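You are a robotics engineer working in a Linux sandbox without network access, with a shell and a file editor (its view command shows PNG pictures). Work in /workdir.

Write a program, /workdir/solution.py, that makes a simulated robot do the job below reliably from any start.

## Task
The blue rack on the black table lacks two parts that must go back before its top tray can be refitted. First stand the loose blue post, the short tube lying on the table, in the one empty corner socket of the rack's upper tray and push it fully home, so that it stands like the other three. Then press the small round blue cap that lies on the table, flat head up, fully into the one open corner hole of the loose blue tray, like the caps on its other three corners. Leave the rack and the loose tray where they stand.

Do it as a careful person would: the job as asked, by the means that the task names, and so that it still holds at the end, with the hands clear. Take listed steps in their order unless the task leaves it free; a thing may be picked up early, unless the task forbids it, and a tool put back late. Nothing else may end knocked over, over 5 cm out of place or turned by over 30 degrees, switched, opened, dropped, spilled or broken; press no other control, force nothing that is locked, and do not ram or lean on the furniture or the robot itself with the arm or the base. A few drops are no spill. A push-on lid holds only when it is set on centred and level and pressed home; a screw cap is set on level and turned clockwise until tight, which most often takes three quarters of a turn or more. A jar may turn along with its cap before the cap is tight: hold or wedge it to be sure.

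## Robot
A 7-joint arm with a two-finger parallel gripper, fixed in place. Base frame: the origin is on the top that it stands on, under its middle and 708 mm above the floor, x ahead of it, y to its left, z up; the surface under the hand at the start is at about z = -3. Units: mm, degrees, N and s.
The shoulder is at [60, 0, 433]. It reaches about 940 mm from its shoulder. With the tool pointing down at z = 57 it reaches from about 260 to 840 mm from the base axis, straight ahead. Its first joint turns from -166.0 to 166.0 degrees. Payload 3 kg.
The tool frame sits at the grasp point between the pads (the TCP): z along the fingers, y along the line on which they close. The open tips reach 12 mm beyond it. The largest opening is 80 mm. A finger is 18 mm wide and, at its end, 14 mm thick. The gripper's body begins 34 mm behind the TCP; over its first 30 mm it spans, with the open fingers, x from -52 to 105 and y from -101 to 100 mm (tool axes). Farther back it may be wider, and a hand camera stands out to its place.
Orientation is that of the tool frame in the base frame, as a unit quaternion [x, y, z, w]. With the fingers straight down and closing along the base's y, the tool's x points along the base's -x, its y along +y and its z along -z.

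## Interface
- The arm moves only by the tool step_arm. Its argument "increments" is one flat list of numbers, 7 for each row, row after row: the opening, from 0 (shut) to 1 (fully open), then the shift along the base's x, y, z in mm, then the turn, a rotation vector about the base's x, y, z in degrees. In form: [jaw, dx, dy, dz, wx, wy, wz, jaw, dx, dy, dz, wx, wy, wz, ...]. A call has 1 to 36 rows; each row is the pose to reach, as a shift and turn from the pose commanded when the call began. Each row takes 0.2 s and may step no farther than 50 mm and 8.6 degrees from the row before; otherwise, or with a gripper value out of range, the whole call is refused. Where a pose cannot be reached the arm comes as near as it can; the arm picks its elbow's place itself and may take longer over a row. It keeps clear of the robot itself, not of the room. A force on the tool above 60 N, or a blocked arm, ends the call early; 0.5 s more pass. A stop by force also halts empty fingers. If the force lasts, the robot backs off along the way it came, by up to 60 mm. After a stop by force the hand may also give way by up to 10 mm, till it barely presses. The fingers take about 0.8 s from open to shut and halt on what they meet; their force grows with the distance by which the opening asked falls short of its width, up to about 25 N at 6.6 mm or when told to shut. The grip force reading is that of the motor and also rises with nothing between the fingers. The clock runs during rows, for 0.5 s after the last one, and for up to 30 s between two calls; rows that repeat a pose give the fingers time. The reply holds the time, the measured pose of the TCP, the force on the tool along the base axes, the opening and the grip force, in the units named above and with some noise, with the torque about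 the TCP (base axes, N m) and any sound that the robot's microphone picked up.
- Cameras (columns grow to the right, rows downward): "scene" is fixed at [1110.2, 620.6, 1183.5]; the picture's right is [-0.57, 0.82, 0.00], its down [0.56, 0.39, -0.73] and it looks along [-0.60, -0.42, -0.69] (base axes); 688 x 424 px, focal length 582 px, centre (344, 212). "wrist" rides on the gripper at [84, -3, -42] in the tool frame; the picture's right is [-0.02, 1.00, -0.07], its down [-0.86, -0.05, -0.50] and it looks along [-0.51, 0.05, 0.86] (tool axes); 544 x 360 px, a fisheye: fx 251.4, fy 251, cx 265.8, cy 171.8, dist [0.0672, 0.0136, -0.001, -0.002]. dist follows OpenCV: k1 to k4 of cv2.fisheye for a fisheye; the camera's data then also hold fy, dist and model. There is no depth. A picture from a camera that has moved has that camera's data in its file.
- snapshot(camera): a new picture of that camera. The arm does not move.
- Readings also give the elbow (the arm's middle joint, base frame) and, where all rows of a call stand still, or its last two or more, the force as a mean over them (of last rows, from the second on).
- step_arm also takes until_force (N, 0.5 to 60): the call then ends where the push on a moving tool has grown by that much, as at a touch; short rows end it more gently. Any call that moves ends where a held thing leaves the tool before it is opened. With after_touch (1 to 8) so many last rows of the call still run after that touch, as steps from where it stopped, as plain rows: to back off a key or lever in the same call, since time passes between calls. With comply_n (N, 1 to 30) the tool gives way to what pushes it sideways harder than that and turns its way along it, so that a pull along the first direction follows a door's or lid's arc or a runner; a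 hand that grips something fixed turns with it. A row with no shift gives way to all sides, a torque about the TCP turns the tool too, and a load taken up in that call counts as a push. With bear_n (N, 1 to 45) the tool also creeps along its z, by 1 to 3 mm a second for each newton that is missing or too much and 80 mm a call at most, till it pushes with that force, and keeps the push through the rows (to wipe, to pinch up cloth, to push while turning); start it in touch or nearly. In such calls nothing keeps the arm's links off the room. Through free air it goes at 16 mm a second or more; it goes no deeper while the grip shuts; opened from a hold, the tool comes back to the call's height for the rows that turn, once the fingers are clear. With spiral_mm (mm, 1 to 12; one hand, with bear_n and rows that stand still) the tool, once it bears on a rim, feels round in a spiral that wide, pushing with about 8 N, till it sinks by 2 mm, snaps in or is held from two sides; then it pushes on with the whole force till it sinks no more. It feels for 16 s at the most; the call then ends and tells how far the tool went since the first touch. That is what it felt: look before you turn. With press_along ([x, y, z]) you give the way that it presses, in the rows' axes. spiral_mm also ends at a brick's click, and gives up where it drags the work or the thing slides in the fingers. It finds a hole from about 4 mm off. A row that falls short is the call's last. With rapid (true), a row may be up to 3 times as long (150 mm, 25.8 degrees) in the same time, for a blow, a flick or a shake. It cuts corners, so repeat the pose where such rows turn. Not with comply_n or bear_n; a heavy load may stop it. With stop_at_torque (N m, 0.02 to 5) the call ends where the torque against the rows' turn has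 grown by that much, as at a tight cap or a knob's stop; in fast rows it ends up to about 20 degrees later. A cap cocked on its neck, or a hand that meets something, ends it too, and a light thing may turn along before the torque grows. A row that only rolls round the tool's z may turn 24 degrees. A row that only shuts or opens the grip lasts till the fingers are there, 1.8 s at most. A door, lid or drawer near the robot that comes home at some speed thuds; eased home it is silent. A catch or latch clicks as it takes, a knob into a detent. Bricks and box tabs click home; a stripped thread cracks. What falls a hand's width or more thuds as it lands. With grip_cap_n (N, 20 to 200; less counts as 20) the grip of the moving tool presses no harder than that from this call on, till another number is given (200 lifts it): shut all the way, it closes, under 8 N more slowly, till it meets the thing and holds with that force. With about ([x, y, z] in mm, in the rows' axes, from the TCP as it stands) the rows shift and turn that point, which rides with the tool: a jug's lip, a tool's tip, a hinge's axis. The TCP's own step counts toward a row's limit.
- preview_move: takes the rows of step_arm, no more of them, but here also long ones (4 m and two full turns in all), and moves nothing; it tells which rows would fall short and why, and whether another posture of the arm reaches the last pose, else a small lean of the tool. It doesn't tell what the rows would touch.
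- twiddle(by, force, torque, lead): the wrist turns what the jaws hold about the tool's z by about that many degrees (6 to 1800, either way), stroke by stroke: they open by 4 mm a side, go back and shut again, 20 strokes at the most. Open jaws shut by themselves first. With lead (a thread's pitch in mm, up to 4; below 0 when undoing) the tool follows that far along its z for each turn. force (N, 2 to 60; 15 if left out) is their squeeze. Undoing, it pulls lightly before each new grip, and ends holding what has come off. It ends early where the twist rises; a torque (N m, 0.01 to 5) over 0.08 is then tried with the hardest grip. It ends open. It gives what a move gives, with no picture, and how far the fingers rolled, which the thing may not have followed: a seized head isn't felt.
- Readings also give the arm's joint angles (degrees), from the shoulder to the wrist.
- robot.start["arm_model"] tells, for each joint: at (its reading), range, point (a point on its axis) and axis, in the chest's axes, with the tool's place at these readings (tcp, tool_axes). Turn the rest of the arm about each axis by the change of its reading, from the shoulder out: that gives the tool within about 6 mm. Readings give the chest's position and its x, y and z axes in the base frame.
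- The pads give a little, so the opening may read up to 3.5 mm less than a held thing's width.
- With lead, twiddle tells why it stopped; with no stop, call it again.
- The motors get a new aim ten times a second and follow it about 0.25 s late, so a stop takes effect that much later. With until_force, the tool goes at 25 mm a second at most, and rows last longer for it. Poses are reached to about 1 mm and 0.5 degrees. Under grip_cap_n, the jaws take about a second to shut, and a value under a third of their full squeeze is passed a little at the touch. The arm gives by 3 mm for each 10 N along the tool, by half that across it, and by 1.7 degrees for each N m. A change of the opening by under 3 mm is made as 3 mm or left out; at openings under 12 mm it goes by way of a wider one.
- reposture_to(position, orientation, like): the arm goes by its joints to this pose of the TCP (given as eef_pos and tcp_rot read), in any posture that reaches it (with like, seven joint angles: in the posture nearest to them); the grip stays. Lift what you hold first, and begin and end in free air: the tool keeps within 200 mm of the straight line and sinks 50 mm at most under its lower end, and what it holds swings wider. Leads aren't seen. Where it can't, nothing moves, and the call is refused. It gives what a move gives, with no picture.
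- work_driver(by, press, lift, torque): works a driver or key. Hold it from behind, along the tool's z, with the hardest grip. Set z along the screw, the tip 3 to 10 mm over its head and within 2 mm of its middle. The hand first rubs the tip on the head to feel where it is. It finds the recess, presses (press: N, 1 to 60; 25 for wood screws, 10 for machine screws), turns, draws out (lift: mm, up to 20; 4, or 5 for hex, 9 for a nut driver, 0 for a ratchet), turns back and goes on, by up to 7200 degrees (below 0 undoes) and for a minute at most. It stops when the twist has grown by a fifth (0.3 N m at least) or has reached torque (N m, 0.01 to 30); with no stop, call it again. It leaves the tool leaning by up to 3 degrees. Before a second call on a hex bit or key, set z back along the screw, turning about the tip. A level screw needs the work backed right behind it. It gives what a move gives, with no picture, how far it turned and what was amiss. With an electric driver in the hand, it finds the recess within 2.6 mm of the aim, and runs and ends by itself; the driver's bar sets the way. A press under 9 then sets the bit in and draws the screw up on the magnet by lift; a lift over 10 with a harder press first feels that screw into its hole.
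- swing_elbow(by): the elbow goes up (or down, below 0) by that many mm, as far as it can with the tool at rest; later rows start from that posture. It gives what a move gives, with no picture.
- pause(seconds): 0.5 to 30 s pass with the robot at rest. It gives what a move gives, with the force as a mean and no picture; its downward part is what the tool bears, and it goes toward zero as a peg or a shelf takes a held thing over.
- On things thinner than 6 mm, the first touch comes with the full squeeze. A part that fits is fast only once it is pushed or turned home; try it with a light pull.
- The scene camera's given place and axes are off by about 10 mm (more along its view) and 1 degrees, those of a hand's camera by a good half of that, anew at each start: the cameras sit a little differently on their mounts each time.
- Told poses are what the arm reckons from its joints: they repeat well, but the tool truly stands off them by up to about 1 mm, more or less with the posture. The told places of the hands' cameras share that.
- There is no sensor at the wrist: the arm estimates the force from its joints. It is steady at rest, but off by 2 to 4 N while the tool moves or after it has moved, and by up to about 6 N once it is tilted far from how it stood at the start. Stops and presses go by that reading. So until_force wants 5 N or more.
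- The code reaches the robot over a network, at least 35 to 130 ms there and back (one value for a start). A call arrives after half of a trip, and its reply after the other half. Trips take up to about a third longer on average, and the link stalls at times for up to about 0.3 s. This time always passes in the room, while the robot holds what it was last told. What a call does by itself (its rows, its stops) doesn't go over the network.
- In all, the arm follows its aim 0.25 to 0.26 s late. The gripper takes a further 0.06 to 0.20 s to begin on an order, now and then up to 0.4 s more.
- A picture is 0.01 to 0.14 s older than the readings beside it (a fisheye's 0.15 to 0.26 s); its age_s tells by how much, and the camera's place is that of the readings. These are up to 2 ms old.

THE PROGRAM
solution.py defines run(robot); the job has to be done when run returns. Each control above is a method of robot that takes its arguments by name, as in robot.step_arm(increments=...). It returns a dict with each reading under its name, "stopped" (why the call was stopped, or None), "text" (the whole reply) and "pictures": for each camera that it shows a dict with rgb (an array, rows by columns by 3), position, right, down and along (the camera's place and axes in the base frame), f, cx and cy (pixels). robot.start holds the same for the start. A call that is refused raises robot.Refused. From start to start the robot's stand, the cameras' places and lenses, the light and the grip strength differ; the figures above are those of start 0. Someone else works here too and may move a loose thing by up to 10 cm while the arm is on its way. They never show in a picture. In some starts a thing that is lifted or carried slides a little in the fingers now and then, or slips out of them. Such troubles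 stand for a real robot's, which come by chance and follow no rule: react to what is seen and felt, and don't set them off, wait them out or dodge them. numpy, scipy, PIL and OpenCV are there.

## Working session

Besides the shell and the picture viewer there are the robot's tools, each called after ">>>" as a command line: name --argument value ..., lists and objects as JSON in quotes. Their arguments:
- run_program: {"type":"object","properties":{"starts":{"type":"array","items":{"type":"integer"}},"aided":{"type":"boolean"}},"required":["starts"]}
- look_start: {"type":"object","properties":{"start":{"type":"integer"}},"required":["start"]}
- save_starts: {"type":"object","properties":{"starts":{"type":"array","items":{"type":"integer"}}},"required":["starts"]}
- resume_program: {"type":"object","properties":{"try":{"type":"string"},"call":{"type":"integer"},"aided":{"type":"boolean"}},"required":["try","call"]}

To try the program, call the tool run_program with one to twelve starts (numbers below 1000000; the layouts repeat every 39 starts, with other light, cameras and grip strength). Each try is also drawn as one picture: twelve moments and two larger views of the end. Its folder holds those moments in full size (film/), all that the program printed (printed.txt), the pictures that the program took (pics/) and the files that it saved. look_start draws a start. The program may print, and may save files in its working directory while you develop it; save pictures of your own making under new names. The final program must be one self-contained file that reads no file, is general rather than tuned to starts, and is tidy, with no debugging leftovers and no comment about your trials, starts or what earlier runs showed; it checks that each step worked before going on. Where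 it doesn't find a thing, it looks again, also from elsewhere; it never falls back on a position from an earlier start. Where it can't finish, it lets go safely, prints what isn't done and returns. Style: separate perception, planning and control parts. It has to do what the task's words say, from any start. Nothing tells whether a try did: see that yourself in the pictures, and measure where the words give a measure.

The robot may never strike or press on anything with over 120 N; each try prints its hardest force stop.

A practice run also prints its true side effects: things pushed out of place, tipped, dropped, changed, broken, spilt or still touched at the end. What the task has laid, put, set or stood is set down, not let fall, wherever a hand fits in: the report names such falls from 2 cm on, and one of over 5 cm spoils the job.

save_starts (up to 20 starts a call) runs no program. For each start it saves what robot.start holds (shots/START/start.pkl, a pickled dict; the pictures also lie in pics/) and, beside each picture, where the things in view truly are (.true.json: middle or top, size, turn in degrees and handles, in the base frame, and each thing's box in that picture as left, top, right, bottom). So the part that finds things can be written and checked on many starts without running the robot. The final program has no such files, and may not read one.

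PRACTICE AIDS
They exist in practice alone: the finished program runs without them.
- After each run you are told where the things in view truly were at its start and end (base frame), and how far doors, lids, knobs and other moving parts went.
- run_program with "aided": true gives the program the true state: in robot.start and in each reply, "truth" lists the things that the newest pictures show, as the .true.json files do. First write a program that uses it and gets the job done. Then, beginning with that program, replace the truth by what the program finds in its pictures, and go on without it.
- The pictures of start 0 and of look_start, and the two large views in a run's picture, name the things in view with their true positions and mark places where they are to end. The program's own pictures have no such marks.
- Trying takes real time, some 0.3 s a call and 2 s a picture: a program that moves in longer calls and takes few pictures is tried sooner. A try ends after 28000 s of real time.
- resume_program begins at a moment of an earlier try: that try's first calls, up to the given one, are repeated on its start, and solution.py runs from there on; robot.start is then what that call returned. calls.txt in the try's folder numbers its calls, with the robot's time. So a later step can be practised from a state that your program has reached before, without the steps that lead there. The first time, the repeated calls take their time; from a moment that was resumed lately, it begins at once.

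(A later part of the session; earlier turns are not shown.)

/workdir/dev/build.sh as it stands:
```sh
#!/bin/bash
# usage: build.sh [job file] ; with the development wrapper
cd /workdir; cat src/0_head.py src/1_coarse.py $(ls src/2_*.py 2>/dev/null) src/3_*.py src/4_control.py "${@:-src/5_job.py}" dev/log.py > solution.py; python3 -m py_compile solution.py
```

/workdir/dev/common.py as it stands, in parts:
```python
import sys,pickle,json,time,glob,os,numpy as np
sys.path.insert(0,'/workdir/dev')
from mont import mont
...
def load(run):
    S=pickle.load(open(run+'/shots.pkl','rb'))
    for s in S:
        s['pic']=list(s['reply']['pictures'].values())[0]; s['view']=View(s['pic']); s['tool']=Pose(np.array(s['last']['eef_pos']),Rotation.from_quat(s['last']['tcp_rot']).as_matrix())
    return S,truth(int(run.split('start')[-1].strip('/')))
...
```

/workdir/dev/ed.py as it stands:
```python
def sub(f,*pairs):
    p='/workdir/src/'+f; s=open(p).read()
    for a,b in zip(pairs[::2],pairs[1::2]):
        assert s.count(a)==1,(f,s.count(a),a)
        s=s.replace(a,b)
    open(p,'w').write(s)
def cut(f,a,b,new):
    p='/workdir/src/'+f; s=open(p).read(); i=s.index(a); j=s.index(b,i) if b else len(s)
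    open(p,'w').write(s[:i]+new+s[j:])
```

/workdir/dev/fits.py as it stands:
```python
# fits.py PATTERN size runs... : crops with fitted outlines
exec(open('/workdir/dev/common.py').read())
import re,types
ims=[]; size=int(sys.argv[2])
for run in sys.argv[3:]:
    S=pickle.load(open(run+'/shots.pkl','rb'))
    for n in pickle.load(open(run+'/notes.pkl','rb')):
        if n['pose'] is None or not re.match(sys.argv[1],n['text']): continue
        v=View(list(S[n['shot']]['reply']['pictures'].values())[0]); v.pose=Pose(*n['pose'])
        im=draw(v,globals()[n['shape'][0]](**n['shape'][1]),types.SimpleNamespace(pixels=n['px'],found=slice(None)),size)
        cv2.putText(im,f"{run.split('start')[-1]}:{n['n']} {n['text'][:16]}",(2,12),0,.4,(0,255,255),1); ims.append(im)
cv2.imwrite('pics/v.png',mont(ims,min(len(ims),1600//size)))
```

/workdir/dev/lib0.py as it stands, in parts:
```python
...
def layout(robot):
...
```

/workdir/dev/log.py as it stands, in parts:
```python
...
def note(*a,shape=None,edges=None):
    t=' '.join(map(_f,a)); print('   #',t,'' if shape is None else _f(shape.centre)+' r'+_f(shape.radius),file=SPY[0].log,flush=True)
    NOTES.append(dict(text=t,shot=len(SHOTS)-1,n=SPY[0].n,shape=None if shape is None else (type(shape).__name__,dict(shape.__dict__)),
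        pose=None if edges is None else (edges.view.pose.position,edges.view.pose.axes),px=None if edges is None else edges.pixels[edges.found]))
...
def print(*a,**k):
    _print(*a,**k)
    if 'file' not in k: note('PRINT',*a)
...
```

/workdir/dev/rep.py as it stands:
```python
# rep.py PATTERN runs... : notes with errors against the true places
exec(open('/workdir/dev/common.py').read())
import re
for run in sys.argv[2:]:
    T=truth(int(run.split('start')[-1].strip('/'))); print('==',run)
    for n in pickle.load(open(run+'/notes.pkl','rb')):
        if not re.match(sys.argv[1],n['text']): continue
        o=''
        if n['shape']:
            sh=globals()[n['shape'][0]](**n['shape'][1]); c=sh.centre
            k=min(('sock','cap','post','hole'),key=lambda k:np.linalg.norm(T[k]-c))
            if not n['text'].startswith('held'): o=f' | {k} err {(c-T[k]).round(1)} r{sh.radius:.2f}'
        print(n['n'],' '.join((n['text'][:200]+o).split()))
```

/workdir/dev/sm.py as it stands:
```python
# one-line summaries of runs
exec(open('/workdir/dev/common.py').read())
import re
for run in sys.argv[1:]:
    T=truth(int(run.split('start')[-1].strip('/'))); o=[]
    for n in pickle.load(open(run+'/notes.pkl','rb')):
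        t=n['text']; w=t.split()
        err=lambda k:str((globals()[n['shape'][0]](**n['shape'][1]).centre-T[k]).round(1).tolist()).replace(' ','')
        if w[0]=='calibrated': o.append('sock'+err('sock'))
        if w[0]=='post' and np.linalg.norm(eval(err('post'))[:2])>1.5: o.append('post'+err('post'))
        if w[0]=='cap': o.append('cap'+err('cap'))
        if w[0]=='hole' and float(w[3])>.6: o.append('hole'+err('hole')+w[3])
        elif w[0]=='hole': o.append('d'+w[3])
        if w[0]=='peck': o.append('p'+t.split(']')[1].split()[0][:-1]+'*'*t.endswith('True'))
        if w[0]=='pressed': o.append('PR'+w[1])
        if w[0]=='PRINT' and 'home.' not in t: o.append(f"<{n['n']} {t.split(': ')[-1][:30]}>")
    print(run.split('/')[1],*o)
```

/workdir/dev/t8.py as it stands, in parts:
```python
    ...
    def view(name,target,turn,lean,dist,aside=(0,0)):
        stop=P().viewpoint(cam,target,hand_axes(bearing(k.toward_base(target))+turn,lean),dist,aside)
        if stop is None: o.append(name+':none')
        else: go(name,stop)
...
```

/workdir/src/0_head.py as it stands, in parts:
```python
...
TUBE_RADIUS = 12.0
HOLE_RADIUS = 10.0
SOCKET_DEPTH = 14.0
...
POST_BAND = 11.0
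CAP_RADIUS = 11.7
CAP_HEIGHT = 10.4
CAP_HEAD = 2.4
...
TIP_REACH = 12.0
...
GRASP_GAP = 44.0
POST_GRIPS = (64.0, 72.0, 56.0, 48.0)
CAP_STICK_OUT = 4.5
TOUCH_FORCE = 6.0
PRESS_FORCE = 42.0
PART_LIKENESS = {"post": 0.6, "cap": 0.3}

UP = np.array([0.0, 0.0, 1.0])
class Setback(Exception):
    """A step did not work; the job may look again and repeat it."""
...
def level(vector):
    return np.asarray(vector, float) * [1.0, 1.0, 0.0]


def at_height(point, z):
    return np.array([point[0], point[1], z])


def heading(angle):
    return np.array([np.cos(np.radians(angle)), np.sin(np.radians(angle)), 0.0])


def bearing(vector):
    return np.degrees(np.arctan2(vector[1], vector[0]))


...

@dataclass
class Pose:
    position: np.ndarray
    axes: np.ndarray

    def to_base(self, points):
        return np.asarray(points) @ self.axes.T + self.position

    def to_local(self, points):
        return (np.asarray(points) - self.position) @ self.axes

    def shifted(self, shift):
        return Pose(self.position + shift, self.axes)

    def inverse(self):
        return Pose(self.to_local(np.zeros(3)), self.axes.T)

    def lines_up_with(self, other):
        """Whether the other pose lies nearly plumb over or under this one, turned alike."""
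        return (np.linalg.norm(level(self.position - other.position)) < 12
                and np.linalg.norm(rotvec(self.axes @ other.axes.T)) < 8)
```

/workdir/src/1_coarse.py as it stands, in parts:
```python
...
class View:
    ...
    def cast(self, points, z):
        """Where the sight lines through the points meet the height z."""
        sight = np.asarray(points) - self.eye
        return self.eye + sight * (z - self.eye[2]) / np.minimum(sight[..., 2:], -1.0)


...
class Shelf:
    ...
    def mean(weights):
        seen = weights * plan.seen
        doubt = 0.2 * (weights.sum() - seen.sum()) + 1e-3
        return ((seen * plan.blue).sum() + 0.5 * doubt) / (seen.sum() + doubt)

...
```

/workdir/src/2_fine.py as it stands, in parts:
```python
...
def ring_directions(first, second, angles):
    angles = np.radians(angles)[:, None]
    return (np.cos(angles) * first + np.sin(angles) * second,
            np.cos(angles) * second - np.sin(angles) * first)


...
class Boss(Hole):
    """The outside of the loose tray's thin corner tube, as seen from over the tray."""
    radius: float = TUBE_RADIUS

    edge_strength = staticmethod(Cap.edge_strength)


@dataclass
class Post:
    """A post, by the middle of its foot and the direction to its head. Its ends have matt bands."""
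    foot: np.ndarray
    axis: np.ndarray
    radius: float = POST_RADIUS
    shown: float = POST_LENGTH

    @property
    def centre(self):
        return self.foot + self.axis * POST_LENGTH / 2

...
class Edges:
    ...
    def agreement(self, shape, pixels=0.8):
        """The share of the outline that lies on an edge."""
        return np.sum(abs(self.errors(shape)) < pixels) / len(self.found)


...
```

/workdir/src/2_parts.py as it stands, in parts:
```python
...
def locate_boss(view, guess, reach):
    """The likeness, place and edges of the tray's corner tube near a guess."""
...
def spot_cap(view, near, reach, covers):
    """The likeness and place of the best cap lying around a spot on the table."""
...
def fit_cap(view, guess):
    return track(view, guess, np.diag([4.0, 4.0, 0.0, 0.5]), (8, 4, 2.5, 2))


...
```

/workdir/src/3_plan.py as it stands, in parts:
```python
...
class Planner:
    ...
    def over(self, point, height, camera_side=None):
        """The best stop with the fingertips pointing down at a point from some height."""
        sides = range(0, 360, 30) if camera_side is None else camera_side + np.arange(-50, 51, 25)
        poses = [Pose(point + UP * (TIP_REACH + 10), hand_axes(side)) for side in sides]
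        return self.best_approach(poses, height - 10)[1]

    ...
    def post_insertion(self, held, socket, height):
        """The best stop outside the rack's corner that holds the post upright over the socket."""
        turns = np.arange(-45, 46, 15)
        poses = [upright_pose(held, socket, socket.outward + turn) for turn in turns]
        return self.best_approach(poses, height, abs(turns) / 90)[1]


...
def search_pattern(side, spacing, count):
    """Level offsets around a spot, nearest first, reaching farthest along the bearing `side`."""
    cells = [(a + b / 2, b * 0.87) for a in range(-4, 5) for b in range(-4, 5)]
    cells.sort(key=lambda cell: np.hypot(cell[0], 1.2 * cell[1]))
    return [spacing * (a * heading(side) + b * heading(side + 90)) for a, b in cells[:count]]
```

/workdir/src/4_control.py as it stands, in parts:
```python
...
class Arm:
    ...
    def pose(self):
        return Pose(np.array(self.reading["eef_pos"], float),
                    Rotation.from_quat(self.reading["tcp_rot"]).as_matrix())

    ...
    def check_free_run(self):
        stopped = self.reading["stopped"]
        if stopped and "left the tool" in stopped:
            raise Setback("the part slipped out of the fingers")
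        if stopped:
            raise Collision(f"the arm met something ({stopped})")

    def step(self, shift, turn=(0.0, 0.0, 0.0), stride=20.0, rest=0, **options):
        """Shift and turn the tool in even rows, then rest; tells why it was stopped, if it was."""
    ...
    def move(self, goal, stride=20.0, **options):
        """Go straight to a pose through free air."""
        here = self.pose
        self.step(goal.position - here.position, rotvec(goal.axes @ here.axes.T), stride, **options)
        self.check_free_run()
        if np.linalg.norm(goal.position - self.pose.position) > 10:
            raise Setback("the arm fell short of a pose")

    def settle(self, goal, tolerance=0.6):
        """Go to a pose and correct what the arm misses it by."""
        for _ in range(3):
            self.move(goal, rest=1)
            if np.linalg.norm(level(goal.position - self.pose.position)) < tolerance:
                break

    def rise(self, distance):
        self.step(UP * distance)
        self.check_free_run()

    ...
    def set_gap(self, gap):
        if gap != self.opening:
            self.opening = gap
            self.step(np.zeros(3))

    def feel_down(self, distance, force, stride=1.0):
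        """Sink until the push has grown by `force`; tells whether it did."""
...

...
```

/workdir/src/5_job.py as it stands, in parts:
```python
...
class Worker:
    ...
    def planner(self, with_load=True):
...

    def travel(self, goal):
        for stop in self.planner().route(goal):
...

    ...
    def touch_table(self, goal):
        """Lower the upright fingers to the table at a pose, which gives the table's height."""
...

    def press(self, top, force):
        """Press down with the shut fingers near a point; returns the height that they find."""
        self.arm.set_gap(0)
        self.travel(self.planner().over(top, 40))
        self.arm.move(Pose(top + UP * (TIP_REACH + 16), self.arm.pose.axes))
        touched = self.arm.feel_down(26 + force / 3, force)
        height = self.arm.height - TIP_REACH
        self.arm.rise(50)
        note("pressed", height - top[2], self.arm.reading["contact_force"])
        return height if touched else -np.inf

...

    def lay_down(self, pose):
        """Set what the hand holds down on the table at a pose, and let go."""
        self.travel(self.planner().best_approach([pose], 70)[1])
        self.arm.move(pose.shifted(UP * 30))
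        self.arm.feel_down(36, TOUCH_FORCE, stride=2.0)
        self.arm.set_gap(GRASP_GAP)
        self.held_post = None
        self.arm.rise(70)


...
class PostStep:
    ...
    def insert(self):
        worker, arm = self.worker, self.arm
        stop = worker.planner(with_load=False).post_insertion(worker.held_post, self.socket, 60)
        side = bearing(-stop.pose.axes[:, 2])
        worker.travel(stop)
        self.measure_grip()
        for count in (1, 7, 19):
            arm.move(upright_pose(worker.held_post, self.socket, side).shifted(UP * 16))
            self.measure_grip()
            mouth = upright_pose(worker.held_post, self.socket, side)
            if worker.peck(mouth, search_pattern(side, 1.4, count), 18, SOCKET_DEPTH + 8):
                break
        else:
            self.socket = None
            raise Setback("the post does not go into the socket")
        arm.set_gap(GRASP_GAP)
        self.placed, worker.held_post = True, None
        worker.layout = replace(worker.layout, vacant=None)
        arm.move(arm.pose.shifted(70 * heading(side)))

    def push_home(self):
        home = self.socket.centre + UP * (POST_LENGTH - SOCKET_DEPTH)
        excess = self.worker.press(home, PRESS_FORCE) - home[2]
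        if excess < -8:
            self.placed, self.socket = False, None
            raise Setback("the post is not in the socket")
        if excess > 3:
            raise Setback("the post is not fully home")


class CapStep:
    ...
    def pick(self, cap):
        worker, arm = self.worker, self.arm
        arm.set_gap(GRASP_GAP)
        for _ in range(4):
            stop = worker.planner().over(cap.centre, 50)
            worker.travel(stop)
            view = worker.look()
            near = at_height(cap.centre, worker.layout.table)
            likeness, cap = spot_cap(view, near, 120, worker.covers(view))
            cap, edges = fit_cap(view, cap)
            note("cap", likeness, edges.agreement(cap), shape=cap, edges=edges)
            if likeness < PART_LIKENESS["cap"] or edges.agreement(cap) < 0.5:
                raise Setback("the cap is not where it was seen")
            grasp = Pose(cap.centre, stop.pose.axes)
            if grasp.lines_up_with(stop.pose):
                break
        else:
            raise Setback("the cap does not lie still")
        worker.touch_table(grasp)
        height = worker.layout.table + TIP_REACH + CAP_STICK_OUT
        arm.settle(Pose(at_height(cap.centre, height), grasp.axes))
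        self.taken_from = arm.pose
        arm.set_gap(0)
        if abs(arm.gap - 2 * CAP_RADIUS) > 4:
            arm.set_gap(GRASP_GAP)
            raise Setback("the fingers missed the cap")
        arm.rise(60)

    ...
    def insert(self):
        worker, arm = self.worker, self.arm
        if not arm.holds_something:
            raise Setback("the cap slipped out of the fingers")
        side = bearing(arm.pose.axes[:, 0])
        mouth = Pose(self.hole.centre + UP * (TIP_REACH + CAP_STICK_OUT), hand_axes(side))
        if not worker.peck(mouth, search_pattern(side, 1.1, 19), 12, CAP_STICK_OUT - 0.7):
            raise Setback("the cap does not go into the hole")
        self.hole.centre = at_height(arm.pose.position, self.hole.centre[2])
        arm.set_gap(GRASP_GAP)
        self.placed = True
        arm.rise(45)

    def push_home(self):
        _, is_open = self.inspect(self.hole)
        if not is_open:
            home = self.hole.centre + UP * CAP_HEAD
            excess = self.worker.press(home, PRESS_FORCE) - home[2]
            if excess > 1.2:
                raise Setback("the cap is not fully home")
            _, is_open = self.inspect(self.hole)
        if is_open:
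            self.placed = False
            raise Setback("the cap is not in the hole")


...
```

```bash
cd /workdir && cat > /tmp/e.py <<'EOF'
import sys; sys.path.insert(0,'/workdir/dev')
from ed import *
cut('2_fine.py','@dataclass\nclass Hole:','@dataclass\nclass Post:','''@dataclass
class Hole:
    """A corner hole's mouth. Only its outer arc is round: the rims cut into the rest."""
    centre: np.ndarray
    outward: float
    radius: float = HOLE_RADIUS

    def arc(self, eye):
        return self.outward - 100, self.outward + 100

    def outline(self, eye):
        out, along = ring_directions(heading(0), heading(90), np.linspace(*self.arc(eye), 31))
        return self.centre + self.radius * out, along, out

    def changed(self, by):
        return replace(self, centre=self.centre + by[:3], radius=self.radius + by[3])

    @staticmethod
    def edge_strength(slope, blue_slope, rough):
        return slope[1] + slope[2]


''')
EOF
cat > /tmp/e.py <<'EOF'
import sys; sys.path.insert(0,'/workdir/dev')
from ed import *
cut('2_fine.py','@dataclass\nclass Hole:','@dataclass\nclass Post:','''class Shape:
    """A blue thing before a background that is not blue."""

    @staticmethod
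    def edge_strength(slope, blue_slope, rough):
        return -100 * blue_slope if rough else slope[0] - slope[2]


class Circle(Shape):
    """A level circle, of which the arc between two bearings shows well."""

    def outline(self, eye):
        out, along = ring_directions(heading(0), heading(90), np.linspace(*self.arc(eye), 31))
        return self.centre + self.radius * out, along, out

    def changed(self, by):
        return replace(self, centre=self.centre + by[:3], radius=self.radius + by[3])


@dataclass
class Hole(Circle):
    """A corner hole's mouth. Only its outer arc is round: the rims cut into the rest."""
    centre: np.ndarray
    outward: float
    radius: float = HOLE_RADIUS

    def arc(self, eye):
        return self.outward - 100, self.outward + 100

    @staticmethod
    def edge_strength(slope, blue_slope, rough):
        return slope[1] + slope[2]


@dataclass
class Boss(Circle):
    """The outside of the loose tray's thin corner tube, as seen from over the tray."""
    centre: np.ndarray
    outward: float
    radius: float = TUBE_RADIUS

    def arc(self, eye):
        aside = (bearing(self.centre - eye) - self.outward + 180) % 360 - 180
        return self.outward + max(aside, 0) - 100, self.outward + min(aside, 0) + 100


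@dataclass
class Cap(Circle):
    """The cap's head, by the middle of its top. Its far edge stands out against the table."""
    centre: np.ndarray
    radius: float = CAP_RADIUS

    def arc(self, eye):
        far = bearing(self.centre - eye)
        return far - 100, far + 100


''')
sub('2_fine.py','class Post:','class Post(Shape):','''

    edge_strength = staticmethod(Cap.edge_strength)
''','\n')
sub('0_head.py','CAP_RADIUS = 11.7','CAP_RADIUS = 11.9','CAP_STICK_OUT = 4.5','CAP_STICK_OUT = 2.0','PRESS_FORCE = 42.0','PRESS_FORCES = (44.0, 54.0)')
sub('2_parts.py','np.diag([4.0, 4.0, 0.0, 0.5])','np.diag([4.0, 4.0, 0.0, 0.3])')
cut('5_job.py','    def press(self','    def lay_down','''    def press(self, home, tolerance):
        """Press a part down with the shut fingers; returns how far its top stays over `home`."""
        arm = self.arm
        arm.set_gap(0)
        self.travel(self.planner().over(home, 40))
        for force in PRESS_FORCES:
            arm.move(Pose(home + UP * (TIP_REACH + 16), arm.pose.axes))
            touched = arm.feel_down(26 + force / 3, force)
            excess = arm.height - TIP_REACH - home[2] if touched else -np.inf
            note("pressed", excess, arm.reading["contact_force"], arm.heard_snap)
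            if excess < tolerance:
                break
        arm.rise(50)
        return excess

    def peck(self, mouth, offsets, force, depth, entry):
        """Lower the held part by up to `depth` around a pose; tells whether it sank by `entry`."""
        arm = self.arm
        rim = mouth.position[2]
        for offset in offsets:
            arm.settle(Pose(at_height(mouth.position + offset, rim + 5), mouth.axes))
            arm.feel_down(arm.height - rim + depth, force)
            note("peck", offset, mouth.position[2] - arm.height, arm.reading["contact_force"], arm.heard_snap)
            if not arm.holds_something:
                raise Setback("the part slipped out of the fingers")
            if arm.heard_snap or rim - arm.height > entry:
                return True
            rim = max(rim, arm.height)
            arm.rise(rim + 5 - arm.height)
        return False

''')
sub('5_job.py','''            if worker.peck(mouth, search_pattern(side, 1.4, count), 18, SOCKET_DEPTH + 8):''',
'''            offsets = search_pattern(side, 1.4, count)
            if worker.peck(mouth, offsets, force=18, depth=SOCKET_DEPTH + 8, entry=7):''',
'''        stop = worker.planner(with_load=False).post_insertion(worker.held_post, self.socket, 60)''',
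'''        self.socket.centre[2] = worker.layout.rack.top[2]
        stop = worker.planner(with_load=False).post_insertion(worker.held_post, self.socket, 60)''',
'''        arm.move(arm.pose.shifted(70 * heading(side)))''',
'''        arm.step(30 * heading(side) + 30 * UP)
        arm.check_free_run()
        arm.rise(70)''',
'''        excess = self.worker.press(home, PRESS_FORCE) - home[2]
        if excess < -8:''','''        excess = self.worker.press(home, POST_TOLERANCE)
        if excess < -8:''','if excess > 3:','if excess > POST_TOLERANCE:',
'''        worker.touch_table(grasp)
        height = worker.layout.table + TIP_REACH + CAP_STICK_OUT
        arm.settle(Pose(at_height(cap.centre, height), grasp.axes))''',
'''        worker.touch_table(grasp)
        top = view.cast(cap.centre, worker.layout.table + CAP_HEIGHT)
        arm.settle(Pose(top + UP * (TIP_REACH + CAP_STICK_OUT - CAP_HEIGHT), grasp.axes))''',
'''        if not worker.peck(mouth, search_pattern(side, 1.1, 19), 12, CAP_STICK_OUT - 0.7):''',
'''        offsets = search_pattern(side, 1.1, 7) + search_pattern(side, 1.1, 19)
        if not worker.peck(mouth, offsets, force=12, depth=CAP_STICK_OUT + 1.5, entry=2):''',
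'''        arm.set_gap(GRASP_GAP)
        self.placed = True
        arm.rise(45)''','''        arm.set_gap(2 * CAP_RADIUS + 6)
        self.placed = True
        arm.rise(45)''',
'''            home = self.hole.centre + UP * CAP_HEAD
            excess = self.worker.press(home, PRESS_FORCE) - home[2]
            if excess > 1.2:''','''            if self.worker.press(self.hole.centre + UP * CAP_HEAD, CAP_TOLERANCE) > CAP_TOLERANCE:''')
sub('0_head.py','PART_LIKENESS','POST_TOLERANCE = 2.2\nCAP_TOLERANCE = 1.2\nPART_LIKENESS')
EOF
python3 /tmp/e.py && cat > dev/t16.py <<'EOF'
# cap and boss fits against the truth, in tool axes, from a rough guess
exec(open('/workdir/dev/common.py').read())
res={}; rng=np.random.default_rng(0)
for run in sys.argv[1:]:
    S,T=load(run); row={}
    for n in pickle.load(open(run+'/notes.pkl','rb')):
        w=n['text'].split()
        if w[0] not in('cap','hole'): continue
        k=w[0] if w[0]=='cap' or float(w[3])>.6 else 'capped'
        s=S[n['shot']]; v=s['view']; v.pose=Pose(*n['pose']); d=dict(n['shape'][1])
        if np.linalg.norm(d['centre']-T[w[0]])>5: continue
        c=v.cast(d['centre'],T[w[0]][2])+level(rng.normal(size=3)*4)
        if w[0]=='cap':
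            l,sh=spot_cap(v,c-UP*CAP_HEIGHT,60,[]); sh,e=fit_cap(v,sh)
        else: l,sh,e=locate_boss(v,Boss(c,d['outward']),30)
        res.setdefault(k,[]).append([*((sh.centre-T[w[0]])@s['tool'].axes)[:2],sh.radius,e.agreement(sh),l]); row[k]=res[k][-1]
    if 'cap' in row and 'hole' in row: res.setdefault('diff',[]).append(np.array(row['hole'])-row['cap'])
for k,v in res.items(): v=np.array(v); print(k,len(v),'mean',v.mean(0),'sd',v.std(0),'min',v.min(0),'max',v.max(0))
EOF
python3 dev/t16.py runs/016* runs/017*
```

```text
cap 17 mean [-0.05  0.01 11.89  1.    0.88] sd [0.97 0.55 0.11 0.   0.13] min [-1.81 -0.77 11.69  1.    0.53] max [ 2.27  0.88 12.13  1.    0.99]
hole 17 mean [ 0.05  0.06 12.1   0.97  0.84] sd [0.77 0.32 0.09 0.03 0.03] min [-1.54 -0.49 11.97  0.87  0.76] max [ 1.33  0.65 12.28  1.    0.88]
capped 22 mean [-1.52  0.49 12.18  1.    0.87] sd [2.04 1.98 0.14 0.02 0.03] min [-5.4  -3.7  12.02  0.9   0.81] max [ 1.92  4.23 12.53  1.    0.94]
diff 17 mean [ 0.1   0.05  0.21 -0.03 -0.04] sd [0.4  0.53 0.07 0.03 0.14] min [-0.95 -0.92  0.12 -0.13 -0.22] max [0.63 0.8  0.39 0.   0.32]
```

```bash
cd /workdir && dev/build.sh
```

```text
(no output)
```

>>> run_program --starts '[57,58,59,60,61,62,63,64,65,66,67,68]'

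```text
start 57: the program ran to its end; ended at 149 s after 93 calls; force stops 0; side effects: none; picture: runs/019_start57/film.png
truly, at the start (base frame, mm): blue middle tray middle [419.0, -204.0, 199.0], turned -148.0 degrees; blue top tray middle [182.0, 376.0, 31.0], turned -139.0 degrees; blue post middle [581.0, -280.0, 283.0], turned -148.0 degrees; blue post middle [257.0, -128.0, 283.0], turned -148.0 degrees; blue post middle [414.0, -383.0, 283.0], turned -148.0 degrees; long black post middle [399.0, -427.0, 485.0], turned -136.0 degrees; long black post middle [192.0, -216.0, 485.0], turned -136.0 degrees; black middle tray middle [240.0, -375.0, 309.0], turned -136.0 degrees; blue post middle [423.0, -25.0, 115.0], turned -148.0 degrees; blue post middle [581.0, -280.0, 115.0], turned -148.0 degrees; short black post middle [399.0, -427.0, 168.0], turned -136.0 degrees; short black post middle [192.0, -216.0, 168.0], turned -136.0 degrees; blue post middle [257.0, -128.0, 115.0], turned -148.0 degrees; blue bottom tray middle [419.0, -204.0, 31.0], turned -148.0 degrees; long black post middle [289.0, -535.0, 485.0], turned -136.0 degrees; long black post middle [82.0, -324.0, 485.0], turned -136.0 degrees
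truly, at the end (base frame, mm): blue middle tray middle [419.0, -204.0, 199.0], turned -148.0 degrees; blue top tray middle [180.0, 377.0, 31.0], turned -139.0 degrees; blue corner cap middle [203.0, 199.0, 64.0], turned -165.0 degrees; blue corner cap middle [352.0, 327.0, 64.0], turned -139.0 degrees; blue corner cap middle [8.0, 427.0, 64.0], turned -139.0 degrees; blue post middle [424.0, -25.0, 115.0], turned -148.0 degrees; blue post middle [257.0, -127.0, 115.0], turned -148.0 degrees; blue post middle [424.0, -25.0, 283.0], turned 9.0 degrees; blue corner cap middle [157.0, 555.0, 64.0], turned -139.0 degrees; blue post middle [257.0, -127.0, 283.0], turned -148.0 degrees; short black post middle [192.0, -216.0, 168.0], turned -136.0 degrees; lid middle [-190.0, 342.0, 57.0], turned -160.0 degrees; rubber mallet middle [-112.0, 580.0, 25.0], turned -69.0 degrees; parts box middle [-190.0, 342.0, 27.0], turned -160.0 degrees
The post and the cap are home.

start 58: the program ran to its end; ended at 158 s after 99 calls; force stops 0; side effects: none; picture: runs/019_start58/film.png
truly, at the start (base frame, mm): blue middle tray middle [519.0, -264.0, 197.0], turned -148.0 degrees; blue top tray middle [281.0, 316.0, 29.0], turned -139.0 degrees; blue post middle [356.0, -188.0, 281.0], turned -148.0 degrees; blue corner cap middle [453.0, 267.0, 61.0], turned -139.0 degrees; blue post middle [523.0, -85.0, 113.0], turned -148.0 degrees; blue post middle [358.0, 43.0, 4.0], turned -139.0 degrees; blue corner cap middle [471.0, 97.0, -1.0], turned -139.0 degrees; long black post middle [292.0, -276.0, 483.0], turned -136.0 degrees; blue post middle [356.0, -188.0, 113.0], turned -148.0 degrees
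truly, at the end (base frame, mm): blue middle tray middle [519.0, -264.0, 197.0], turned -148.0 degrees; blue top tray middle [282.0, 315.0, 29.0], turned -139.0 degrees; blue corner cap middle [306.0, 137.0, 61.0], turned 47.0 degrees; blue corner cap middle [454.0, 266.0, 61.0], turned -139.0 degrees; blue corner cap middle [109.0, 363.0, 61.0], turned -139.0 degrees; blue post middle [524.0, -85.0, 113.0], turned -148.0 degrees; blue post middle [357.0, -187.0, 113.0], turned -148.0 degrees; blue post middle [524.0, -84.0, 281.0], turned 31.0 degrees; blue corner cap middle [257.0, 492.0, 61.0], turned -139.0 degrees; blue post middle [357.0, -187.0, 281.0], turned -148.0 degrees; rubber mallet middle [-4.0, 513.0, 21.0], turned -42.0 degrees; short black post middle [292.0, -276.0, 166.0], turned -136.0 degrees; lid middle [-85.0, 302.0, 51.0], turned -155.0 degrees; parts box middle [-85.0, 302.0, 23.0], turned -155.0 degrees
The post and the cap are home.

start 59: the program ran to its end; ended at 158 s after 98 calls; force stops 0; side effects: none; picture: runs/019_start59/film.png
truly, at the start (base frame, mm): blue middle tray middle [552.0, -137.0, 201.0], turned -139.0 degrees; blue top tray middle [224.0, 397.0, 33.0], turned -130.0 degrees; blue corner cap middle [402.0, 376.0, 65.0], turned -130.0 degrees; blue corner cap middle [46.0, 418.0, 65.0], turned -130.0 degrees; blue corner cap middle [172.0, 569.0, 65.0], turned -130.0 degrees; blue post middle [345.0, 140.0, 8.0], turned -130.0 degrees
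truly, at the end (base frame, mm): blue middle tray middle [553.0, -137.0, 201.0], turned -140.0 degrees; blue top tray middle [225.0, 398.0, 33.0], turned -130.0 degrees; blue corner cap middle [278.0, 227.0, 65.0], turned -165.0 degrees; blue corner cap middle [403.0, 378.0, 65.0], turned -130.0 degrees; blue post middle [530.0, 41.0, 117.0], turned -139.0 degrees; blue post middle [381.0, -86.0, 117.0], turned -139.0 degrees; blue post middle [530.0, 41.0, 285.0], turned 52.0 degrees; blue corner cap middle [172.0, 569.0, 65.0], turned -130.0 degrees; blue post middle [381.0, -86.0, 285.0], turned -140.0 degrees; short black post middle [330.0, -185.0, 170.0], turned -126.0 degrees; lid middle [-135.0, 323.0, 53.0], turned -143.0 degrees; parts box middle [-135.0, 323.0, 26.0], turned -143.0 degrees; rubber mallet middle [-94.0, 565.0, 27.0], turned -15.0 degrees
The post and the cap are home.

start 60: the program ran to its end; ended at 215 s after 128 calls; force stops 0; side effects: none; picture: runs/019_start60/film.png
truly, at the start (base frame, mm): blue middle tray middle [547.0, -290.0, 194.0], turned -148.0 degrees; blue top tray middle [309.0, 290.0, 26.0], turned -139.0 degrees; blue post middle [385.0, -214.0, 278.0], turned -148.0 degrees; blue corner cap middle [482.0, 241.0, 59.0], turned -139.0 degrees; blue post middle [552.0, -111.0, 110.0], turned -148.0 degrees
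truly, at the end (base frame, mm): blue middle tray middle [548.0, -290.0, 194.0], turned -149.0 degrees; blue top tray middle [309.0, 288.0, 26.0], turned -139.0 degrees; blue corner cap middle [332.0, 110.0, 58.0], turned 123.0 degrees; blue corner cap middle [481.0, 238.0, 59.0], turned -139.0 degrees; blue corner cap middle [136.0, 338.0, 59.0], turned -139.0 degrees; blue post middle [554.0, -111.0, 110.0], turned -149.0 degrees; blue post middle [386.0, -213.0, 110.0], turned -148.0 degrees; blue post middle [554.0, -111.0, 278.0], turned 33.0 degrees; blue corner cap middle [285.0, 466.0, 59.0], turned -139.0 degrees; blue post middle [387.0, -213.0, 278.0], turned -149.0 degrees; lid middle [-59.0, 272.0, 48.0], turned -135.0 degrees; rubber mallet middle [41.0, 488.0, 18.0], turned -11.0 degrees; short black post middle [322.0, -312.0, 163.0], turned -135.0 degrees; parts box middle [-59.0, 272.0, 20.0], turned -135.0 degrees
Setback in pressing the cap into the loose tray's open hole: the tray's corner is not where it was seen.
The post and the cap are home.

start 61: the program ran to its end; ended at 153 s after 93 calls; force stops 0; side effects: none; picture: runs/019_start61/film.png
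truly, at the start (base frame, mm): blue middle tray middle [575.0, -127.0, 194.0], turned -141.0 degrees; blue top tray middle [267.0, 419.0, 26.0], turned -132.0 degrees; blue post middle [404.0, -71.0, 278.0], turned -141.0 degrees; long black post middle [351.0, -167.0, 480.0], turned -128.0 degrees; blue post middle [557.0, 52.0, 110.0], turned -141.0 degrees; blue post middle [404.0, -71.0, 110.0], turned -141.0 degrees; short black post middle [351.0, -167.0, 163.0], turned -128.0 degrees; blue post middle [377.0, 158.0, 1.0], turned -132.0 degrees; blue corner cap middle [482.0, 225.0, -4.0], turned -132.0 degrees; blue corner cap middle [444.0, 392.0, 58.0], turned -132.0 degrees
truly, at the end (base frame, mm): blue middle tray middle [575.0, -126.0, 194.0], turned -141.0 degrees; blue top tray middle [270.0, 406.0, 26.0], turned -131.0 degrees; blue corner cap middle [321.0, 234.0, 58.0], turned 162.0 degrees; blue corner cap middle [448.0, 383.0, 58.0], turned -131.0 degrees; blue corner cap middle [93.0, 429.0, 58.0], turned -131.0 degrees; blue post middle [557.0, 52.0, 110.0], turned -141.0 degrees; blue post middle [405.0, -71.0, 110.0], turned -141.0 degrees; blue corner cap middle [220.0, 578.0, 58.0], turned -131.0 degrees; blue post middle [557.0, 52.0, 278.0], turned -50.0 degrees; blue post middle [405.0, -71.0, 278.0], turned -141.0 degrees; short black post middle [351.0, -167.0, 163.0], turned -128.0 degrees; lid middle [-92.0, 358.0, 48.0], turned -134.0 degrees; rubber mallet middle [-38.0, 583.0, 20.0], turned -10.0 degrees; parts box middle [-92.0, 358.0, 20.0], turned -134.0 degrees
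The post and the cap are home.

start 62: the program ran to its end; ended at 153 s after 94 calls; force stops 0; side effects: none; picture: runs/019_start62/film.png
truly, at the start (base frame, mm): blue middle tray middle [500.0, -185.0, 197.0], turned -147.0 degrees; blue top tray middle [250.0, 390.0, 29.0], turned -138.0 degrees; blue post middle [336.0, -112.0, 281.0], turned -147.0 degrees; blue post middle [500.0, -5.0, 113.0], turned -147.0 degrees; long black post middle [273.0, -201.0, 483.0], turned -134.0 degrees; blue post middle [336.0, -112.0, 113.0], turned -147.0 degrees; blue post middle [664.0, -257.0, 281.0], turned -147.0 degrees
truly, at the end (base frame, mm): blue middle tray middle [500.0, -185.0, 197.0], turned -147.0 degrees; blue top tray middle [251.0, 391.0, 29.0], turned -138.0 degrees; blue corner cap middle [279.0, 214.0, 61.0], turned 180.0 degrees; blue corner cap middle [424.0, 345.0, 61.0], turned -138.0 degrees; blue corner cap middle [77.0, 436.0, 61.0], turned -138.0 degrees; blue post middle [500.0, -5.0, 113.0], turned -147.0 degrees; blue post middle [336.0, -112.0, 113.0], turned -147.0 degrees; blue post middle [500.0, -5.0, 281.0], turned -57.0 degrees; blue corner cap middle [223.0, 568.0, 61.0], turned -138.0 degrees; blue post middle [336.0, -112.0, 281.0], turned -147.0 degrees; rubber mallet middle [-60.0, 555.0, 21.0], turned -48.0 degrees; short black post middle [273.0, -201.0, 166.0], turned -134.0 degrees; lid middle [-120.0, 359.0, 51.0], turned -129.0 degrees
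The post and the cap are home.

start 63: the program ran to its end; ended at 149 s after 94 calls; force stops 0; side effects: none; picture: runs/019_start63/film.png
truly, at the start (base frame, mm): blue middle tray middle [474.0, -176.0, 195.0], turned -141.0 degrees; blue top tray middle [167.0, 371.0, 27.0], turned -132.0 degrees; blue corner cap middle [344.0, 343.0, 60.0], turned -132.0 degrees; blue corner cap middle [383.0, 176.0, -2.0], turned -132.0 degrees; blue post middle [278.0, 109.0, 2.0], turned -132.0 degrees; blue post middle [304.0, -120.0, 279.0], turned -141.0 degrees; blue post middle [457.0, 2.0, 111.0], turned -141.0 degrees; blue corner cap middle [122.0, 544.0, 60.0], turned -132.0 degrees
truly, at the end (base frame, mm): blue middle tray middle [474.0, -176.0, 195.0], turned -141.0 degrees; blue top tray middle [168.0, 372.0, 27.0], turned -132.0 degrees; blue corner cap middle [213.0, 198.0, 59.0], turned 141.0 degrees; blue corner cap middle [345.0, 343.0, 60.0], turned -132.0 degrees; blue post middle [457.0, 2.0, 111.0], turned -141.0 degrees; blue post middle [457.0, 2.0, 279.0], turned 38.0 degrees; blue corner cap middle [123.0, 545.0, 60.0], turned -132.0 degrees; blue post middle [304.0, -120.0, 279.0], turned -141.0 degrees; short black post middle [251.0, -216.0, 164.0], turned -128.0 degrees; lid middle [-198.0, 312.0, 47.0], turned -108.0 degrees; parts box middle [-198.0, 312.0, 20.0], turned -108.0 degrees
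The post and the cap are home.

start 64: the program ran to its end; ended at 148 s after 91 calls; force stops 0; side effects: none; picture: runs/019_start64/film.png
truly, at the start (base frame, mm): blue middle tray middle [572.0, -141.0, 194.0], turned -142.0 degrees; blue top tray middle [276.0, 412.0, 26.0], turned -133.0 degrees; blue corner cap middle [100.0, 443.0, 58.0], turned -133.0 degrees; blue corner cap middle [234.0, 586.0, 58.0], turned -133.0 degrees; blue corner cap middle [453.0, 381.0, 58.0], turned -133.0 degrees; rubber mallet middle [-13.0, 579.0, 18.0], turned 2.0 degrees; lid middle [-93.0, 354.0, 49.0], turned -142.0 degrees
truly, at the end (base frame, mm): blue middle tray middle [572.0, -140.0, 194.0], turned -142.0 degrees; blue top tray middle [277.0, 411.0, 26.0], turned -133.0 degrees; blue corner cap middle [319.0, 236.0, 58.0], turned 127.0 degrees; blue corner cap middle [454.0, 379.0, 58.0], turned -133.0 degrees; blue corner cap middle [101.0, 442.0, 58.0], turned -133.0 degrees; blue post middle [559.0, 38.0, 110.0], turned -143.0 degrees; blue post middle [403.0, -81.0, 110.0], turned -142.0 degrees; blue post middle [559.0, 38.0, 278.0], turned -51.0 degrees; blue corner cap middle [235.0, 585.0, 58.0], turned -133.0 degrees; blue post middle [403.0, -81.0, 278.0], turned -142.0 degrees; short black post middle [347.0, -176.0, 163.0], turned -130.0 degrees; lid middle [-93.0, 354.0, 49.0], turned -142.0 degrees; rubber mallet middle [-13.0, 579.0, 18.0], turned 2.0 degrees; parts box middle [-93.0, 354.0, 21.0], turned -142.0 degrees
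The post and the cap are home.

start 65: the program ran to its end; ended at 156 s after 93 calls; force stops 0; side effects: none; picture: runs/019_start65/film.png
truly, at the start (base frame, mm): blue middle tray middle [522.0, -245.0, 198.0], turned -151.0 degrees; blue top tray middle [313.0, 346.0, 30.0], turned -142.0 degrees; blue post middle [364.0, -161.0, 282.0], turned -151.0 degrees; long black post middle [294.0, -246.0, 484.0], turned -138.0 degrees; blue post middle [535.0, -66.0, 114.0], turned -151.0 degrees; blue post middle [364.0, -161.0, 114.0], turned -151.0 degrees; short black post middle [294.0, -246.0, 167.0], turned -138.0 degrees; black middle tray middle [335.0, -407.0, 308.0], turned -138.0 degrees; blue post middle [377.0, 70.0, 5.0], turned -142.0 degrees; blue post middle [680.0, -329.0, 282.0], turned -151.0 degrees; blue post middle [508.0, -424.0, 282.0], turned -151.0 degrees; long black post middle [179.0, -348.0, 484.0], turned -138.0 degrees; blue bottom tray middle [522.0, -245.0, 30.0], turned -151.0 degrees; blue corner cap middle [492.0, 118.0, 1.0], turned -142.0 degrees; long black post middle [491.0, -467.0, 484.0], turned -138.0 degrees; short black post middle [179.0, -348.0, 167.0], turned -138.0 degrees
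truly, at the end (base frame, mm): blue middle tray middle [522.0, -245.0, 198.0], turned -151.0 degrees; blue top tray middle [313.0, 344.0, 30.0], turned -142.0 degrees; blue corner cap middle [327.0, 165.0, 63.0], turned 171.0 degrees; blue corner cap middle [482.0, 285.0, 63.0], turned -142.0 degrees; blue post middle [536.0, -66.0, 114.0], turned -151.0 degrees; blue post middle [364.0, -161.0, 114.0], turned -151.0 degrees; blue post middle [536.0, -66.0, 282.0], turned -28.0 degrees; blue corner cap middle [298.0, 522.0, 63.0], turned -142.0 degrees; blue post middle [364.0, -160.0, 282.0], turned -151.0 degrees; short black post middle [294.0, -246.0, 167.0], turned -138.0 degrees; rubber mallet middle [19.0, 555.0, 23.0], turned -49.0 degrees; lid middle [-49.0, 352.0, 50.0], turned -143.0 degrees; parts box middle [-49.0, 352.0, 24.0], turned -143.0 degrees
The post and the cap are home.

start 66: the program ran to its end; ended at 159 s after 95 calls; force stops 0; side effects: none; picture: runs/019_start66/film.png
truly, at the start (base frame, mm): blue middle tray middle [522.0, -156.0, 200.0], turned -143.0 degrees; blue top tray middle [234.0, 401.0, 32.0], turned -134.0 degrees; blue post middle [353.0, -94.0, 284.0], turned -143.0 degrees; blue post middle [510.0, 23.0, 116.0], turned -143.0 degrees; blue post middle [690.0, -217.0, 284.0], turned -143.0 degrees; long black post middle [297.0, -188.0, 486.0], turned -130.0 degrees; blue post middle [353.0, -94.0, 116.0], turned -143.0 degrees; blue post middle [533.0, -334.0, 284.0], turned -143.0 degrees; short black post middle [297.0, -188.0, 169.0], turned -130.0 degrees; long black post middle [522.0, -380.0, 486.0], turned -130.0 degrees; blue bottom tray middle [522.0, -156.0, 32.0],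 turned -143.0 degrees
truly, at the end (base frame, mm): blue middle tray middle [522.0, -156.0, 200.0], turned -143.0 degrees; blue top tray middle [233.0, 400.0, 32.0], turned -134.0 degrees; blue corner cap middle [272.0, 225.0, 65.0], turned -175.0 degrees; blue corner cap middle [409.0, 366.0, 65.0], turned -134.0 degrees; blue corner cap middle [57.0, 435.0, 65.0], turned -134.0 degrees; blue post middle [510.0, 23.0, 116.0], turned -143.0 degrees; blue post middle [353.0, -94.0, 116.0], turned -143.0 degrees; blue post middle [510.0, 23.0, 284.0], turned -7.0 degrees; blue corner cap middle [194.0, 575.0, 65.0], turned -134.0 degrees; rubber mallet middle [-87.0, 544.0, 25.0], turned -44.0 degrees; lid middle [-117.0, 345.0, 55.0], turned -146.0 degrees; short black post middle [297.0, -188.0, 169.0], turned -130.0 degrees; parts box middle [-117.0, 345.0, 27.0], turned -146.0 degrees
The post and the cap are home.

start 67: the program ran to its end; ended at 183 s after 112 calls; force stops 0; side effects: none; picture: runs/019_start67/film.png
truly, at the start (base frame, mm): blue middle tray middle [216.0, -541.0, 194.0], turned 171.0 degrees; blue top tray middle [418.0, 52.0, 26.0], turned 180.0 degrees; blue corner cap middle [516.0, -98.0, 58.0], turned 180.0 degrees; blue post middle [144.0, -377.0, 278.0], turned 171.0 degrees; blue post middle [337.0, -409.0, 110.0], turned 171.0 degrees; blue corner cap middle [417.0, -238.0, -4.0], turned 180.0 degrees
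truly, at the end (base frame, mm): blue middle tray middle [217.0, -541.0, 194.0], turned 170.0 degrees; blue top tray middle [418.0, 52.0, 26.0], turned 180.0 degrees; blue corner cap middle [417.0, -238.0, -4.0], turned 180.0 degrees; blue corner cap middle [516.0, -98.0, 58.0], turned 180.0 degrees; blue post middle [338.0, -410.0, 110.0], turned 170.0 degrees; blue post middle [338.0, -410.0, 278.0], turned -9.0 degrees; blue bottom tray middle [217.0, -541.0, 26.0], turned 170.0 degrees; blue post middle [145.0, -377.0, 278.0], turned 170.0 degrees; short black post middle [37.0, -401.0, 163.0], turned -177.0 degrees
Setback in pressing the cap into the loose tray's open hole: the cap is not where it was seen.
Setback in pressing the cap into the loose tray's open hole: the cap is not where it was seen.
Setback in pressing the cap into the loose tray's open hole: the cap is not where it was seen.
Setback in pressing the cap into the loose tray's open hole: the cap is not where it was seen.
Setback in pressing the cap into the loose tray's open hole: the cap is not where it was seen.
Not done: pressing the cap into the loose tray's open hole.

start 68: the program ran to its end; ended at 149 s after 93 calls; force stops 0; side effects: none; picture: runs/019_start68/film.png
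truly, at the start (base frame, mm): blue middle tray middle [510.0, -57.0, 200.0], turned -138.0 degrees; blue top tray middle [172.0, 471.0, 32.0], turned -129.0 degrees; blue post middle [337.0, -12.0, 284.0], turned -138.0 degrees; blue post middle [482.0, 120.0, 116.0], turned -138.0 degrees; long black post middle [289.0, -110.0, 485.0], turned -125.0 degrees; blue post middle [337.0, -12.0, 116.0], turned -138.0 degrees; blue corner cap middle [350.0, 453.0, 64.0], turned -129.0 degrees; blue corner cap middle [398.0, 289.0, 2.0], turned -129.0 degrees; blue post middle [297.0, 216.0, 6.0], turned -129.0 degrees; short black post middle [289.0, -110.0, 168.0], turned -125.0 degrees
truly, at the end (base frame, mm): blue middle tray middle [510.0, -57.0, 200.0], turned -138.0 degrees; blue top tray middle [172.0, 471.0, 32.0], turned -129.0 degrees; blue corner cap middle [227.0, 301.0, 64.0], turned 167.0 degrees; blue corner cap middle [350.0, 453.0, 64.0], turned -129.0 degrees; blue corner cap middle [-7.0, 488.0, 64.0], turned -129.0 degrees; blue post middle [482.0, 120.0, 116.0], turned -138.0 degrees; blue post middle [337.0, -11.0, 116.0], turned -138.0 degrees; blue post middle [482.0, 120.0, 283.0], turned -47.0 degrees; blue corner cap middle [116.0, 641.0, 64.0], turned -129.0 degrees; blue post middle [337.0, -11.0, 284.0], turned -138.0 degrees; rubber mallet middle [-175.0, 566.0, 24.0], turned -27.0 degrees; lid middle [-175.0, 379.0, 54.0], turned -131.0 degrees; short black post middle [289.0, -110.0, 168.0], turned -125.0 degrees; parts box middle [-175.0, 379.0, 26.0], turned -131.0 degrees
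The post and the cap are home.
```

```bash
cd /workdir; python3 dev/sm.py runs/019*; python3 dev/rep.py 'find|cap|shelves' runs/019_start67; python3 dev/rep.py 'hole|dark|PRINT' runs/019_start60; python3 dev/fits.py 'cap|hole' 200 runs/019_start6[017]; awk '/# hole/{p=1} p' runs/019_start61/log.txt | cut -c1-190 | sed 's/q \[[^]]*\]//' | head -30
```

```text
019_start57 sock[-0.2,0.1,0.7] p14.7* PR-0.40 cap[-0.9,0.8,0.7] hole[-0.3,0.5,0.7]0.92 p2.6 d0.06 PR-inf d0.16
019_start58 sock[0.2,0.1,0.4] p14.3* PR0.40 cap[0.5,0.3,0.4] hole[0.4,0.1,0.6]0.89 p3.4 d0.04 PR0.00 d0.12
019_start59 sock[0.5,0.4,0.2] p14.0* PR-0.50 cap[-0.6,0.9,0.2] hole[-0.3,0.9,0.3]1.36 p3.0 d0.04 PR-0.00 d0.16
019_start60 sock[0.2,-0.4,0.5] p14.6* PR-0.10 cap[-0.6,-1.0,0.5] hole[-2.4,1.1,0.5]1.35 <88 the tray's corner is not where> cap[-1.0,-3.0,0.5] hole[-0.3,0.7,0.6]1.43 p2.4 d0.10 PR-0.10 d0.15
019_start61 sock[0.4,-0.7,0.0] post[1.2,-2.0,6.0] p15.2* PR-0.30 cap[0.5,-1.0,0.0] hole[0.5,-0.6,0.2]1.32 p2.5 d-0.01 PR-0.30 d0.22
019_start62 sock[0.4,-0.0,0.1] post[1.7,0.0,3.0] p14.5* PR-0.30 cap[-0.2,-0.1,0.1] hole[-0.3,0.1,-0.0]1.42 p2.8 d0.12 PR0.10 d0.22
019_start63 sock[0.9,0.0,0.5] post[0.7,-1.7,4.7] p13.7* PR-0.80 cap[0.5,-0.6,0.5] hole[1.1,0.3,0.2]1.39 p2.7 d0.21 PR-inf d0.34
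019_start64 sock[0.6,0.3,0.8] post[1.7,-1.4,6.0] p14.8* PR-0.20 cap[0.6,0.0,0.8] hole[-0.6,0.4,1.0]1.34 p3.2 d0.04 PR-0.30 d0.17
019_start65 sock[-0.2,1.1,0.2] p15.7* PR-0.90 cap[-1.7,-0.8,0.2] hole[-1.4,-0.2,-0.1]1.42 p2.9 d0.12 PR0.30 d0.24
019_start66 sock[0.3,0.2,0.8] p14.3* PR-0.10 cap[0.2,1.1,0.8] hole[0.3,1.1,0.5]1.37 p2.2 d0.01 PR0.20 d0.18
019_start67 sock[0.3,0.3,0.8] p1.9 p15.3* PR-0.70 cap[-0.7,0.6,0.8] <79 the cap is not where it was se> cap[-1.1,0.7,0.8] <88 the cap is not where it was se> cap[-0.5,0.6,0.8] <96 the cap is not where it was se> cap[-0.6,0.8,0.8] <104 the cap is not where it was se> cap[-0.4,0.7,0.8] <112 the cap is not where it was se> <112 pressing the cap into the loos>
019_start68 sock[-0.0,0.3,0.2] p14.5* PR-0.20 cap[-0.8,-0.1,0.2] hole[-0.5,0.7,0.3]1.49 p2.3 d0.14 PR-0.30 d0.39
== runs/019_start67
5 shelves [0.81 0.90]
28 find post 0.73 | post err [3.7 1.6 6. ] r9.90
75 shelves [0.77 0.89]
75 find cap 0.53 | cap err [2.1 1.1 0.8] r11.90
79 cap 0.20 0.94 | cap err [-0.7 0.6 0.8] r12.07
84 shelves [0.77 0.92]
84 find cap 0.56 | cap err [3.1 2.2 0.8] r11.90
88 cap 0.20 0.90 | cap err [-1.1 0.7 0.8] r12.10
92 shelves [0.77 0.93]
92 find cap 0.55 | cap err [3.3 0.1 0.8] r11.90
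96 cap 0.20 0.97 | cap err [-0.5 0.6 0.8] r12.08
100 shelves [0.77 0.91]
100 find cap 0.55 | cap err [ 3.8 -0.1 0.8] r11.90
104 cap 0.22 0.84 | cap err [-0.6 0.8 0.8] r12.06
108 shelves [0.77 0.90]
108 find cap 0.52 | cap err [ 4.4 -0.1 0.8] r11.90
112 cap 0.21 0.97 | cap err [-0.4 0.7 0.8] r12.04
== runs/019_start60
5 darkness [0.71 0.80 0.00 0.00]
84 darkness [0.10 0.14 0.70 0.03]
88 hole 0.75 0.29 1.35 | hole err [-2.4 1.1 0.5] r11.94
88 PRINT Setback in pressing the cap into the loose tray's open hole: the tray's corner is not where it was seen.
109 darkness [0.08 0.15 0.74 0.03]
113 hole 0.88 1.00 1.43 | hole err [-0.3 0.7 0.6] r12.04
120 hole 0.77 0.65 0.10 | hole err [ -0.4 -10. 0.6] r12.27
128 hole 0.83 1.00 0.15 | hole err [-2.8 -3.3 0.6] r12.15
128 PRINT The post and the cap are home.
   # hole 0.85 1.00 1.32 [313.22 245.64 61.2 ] r12.11
79 step_ 129.9 [313.5, 245.5, 79.3] F [0.7, -0.4, 2.5] g 21.7  {'d': [2.3, -3.1, -38.3]} 
80 step_ 132.1 [313.4, 245.6, 72.7] F [-0.4, -1.3, 5.2] g 21.7  {'until_force': 12, 'd': [-0.0, -0.0, -7.6]} 
   # peck [-0. 0. 0.] 2.50 [-0.40 -1.30 5.20] False 
81 step_ 133.1 [313.2, 245.5, 72.4] F [0.2, -1.9, 2.3] g 29.8  {'d': [0.0, 0.0, 0.0]} 
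82 step_ 134.3 [313.5, 245.4, 117.6] F [0.4, -1.6, -0.9] g 29.8  {'d': [0.0, 0.0, 45.0]} 
83 repos 136.2 [312.9, 245.7, 118.5] F [-0.9, -0.8, 0.4] g 29.8  {'like': [80, 22, -22, 155, 62, 9, 60]} 
84 pause 137.3 [312.9, 245.6, 118.5] F [-0.9, -0.9, 0.5] g 29.8  {} 
85 snap inspect
   # hole 0.82 0.94 -0.01 [326.37 226.45 61.2 ] r12.63
86 step_ 138.6 [312.9, 245.6, 118.5] F [-0.8, -0.8, 0.4] g 0.0  {'d': [0.0, 0.0, 0.0]} 
87 repos 141.4 [313.3, 245.4, 115.8] F [-1.6, -1.2, 0.5] g 0.0  {'like': [81, 23, -23, 155, 64, 10, 86]} 
88 step_ 142.4 [313.7, 246.0, 91.3] F [-0.6, -2.2, 2.3] g 0.0  {'d': [0.1, 0.2, -24.2]} 
89 step_ 148.3 [314.0, 245.5, 75.3] F [-1.6, -2.9, 5.1] g 0.0  {'until_force': 44.0, 'd': [-0.0, -0.0, -40.7]} stopped in row 27: the force on the tool changed
   # pressed -0.30 [-1.60 -2.90 5.10] True 
90 step_ 149.6 [313.4, 246.2, 124.7] F [-0.7, -1.3, 1.5] g 0.0  {'d': [0.0, 0.0, 50.0]} 
91 repos 151.4 [313.6, 245.5, 118.6] F [-0.6, -1.9, 0.5] g 0.0  {'like': [96, 26, -36, 154, 72, 16, 103]} 
92 pause 152.4 [313.5, 245.9, 118.5] F [-0.6, -2.2, 1.0] g 0.0  {} 
93 snap inspect
   # hole 0.82 1.00 0.22 [320.55 231.35 61.2 ] r12.13
   # PRINT The post and the cap are home. 
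```

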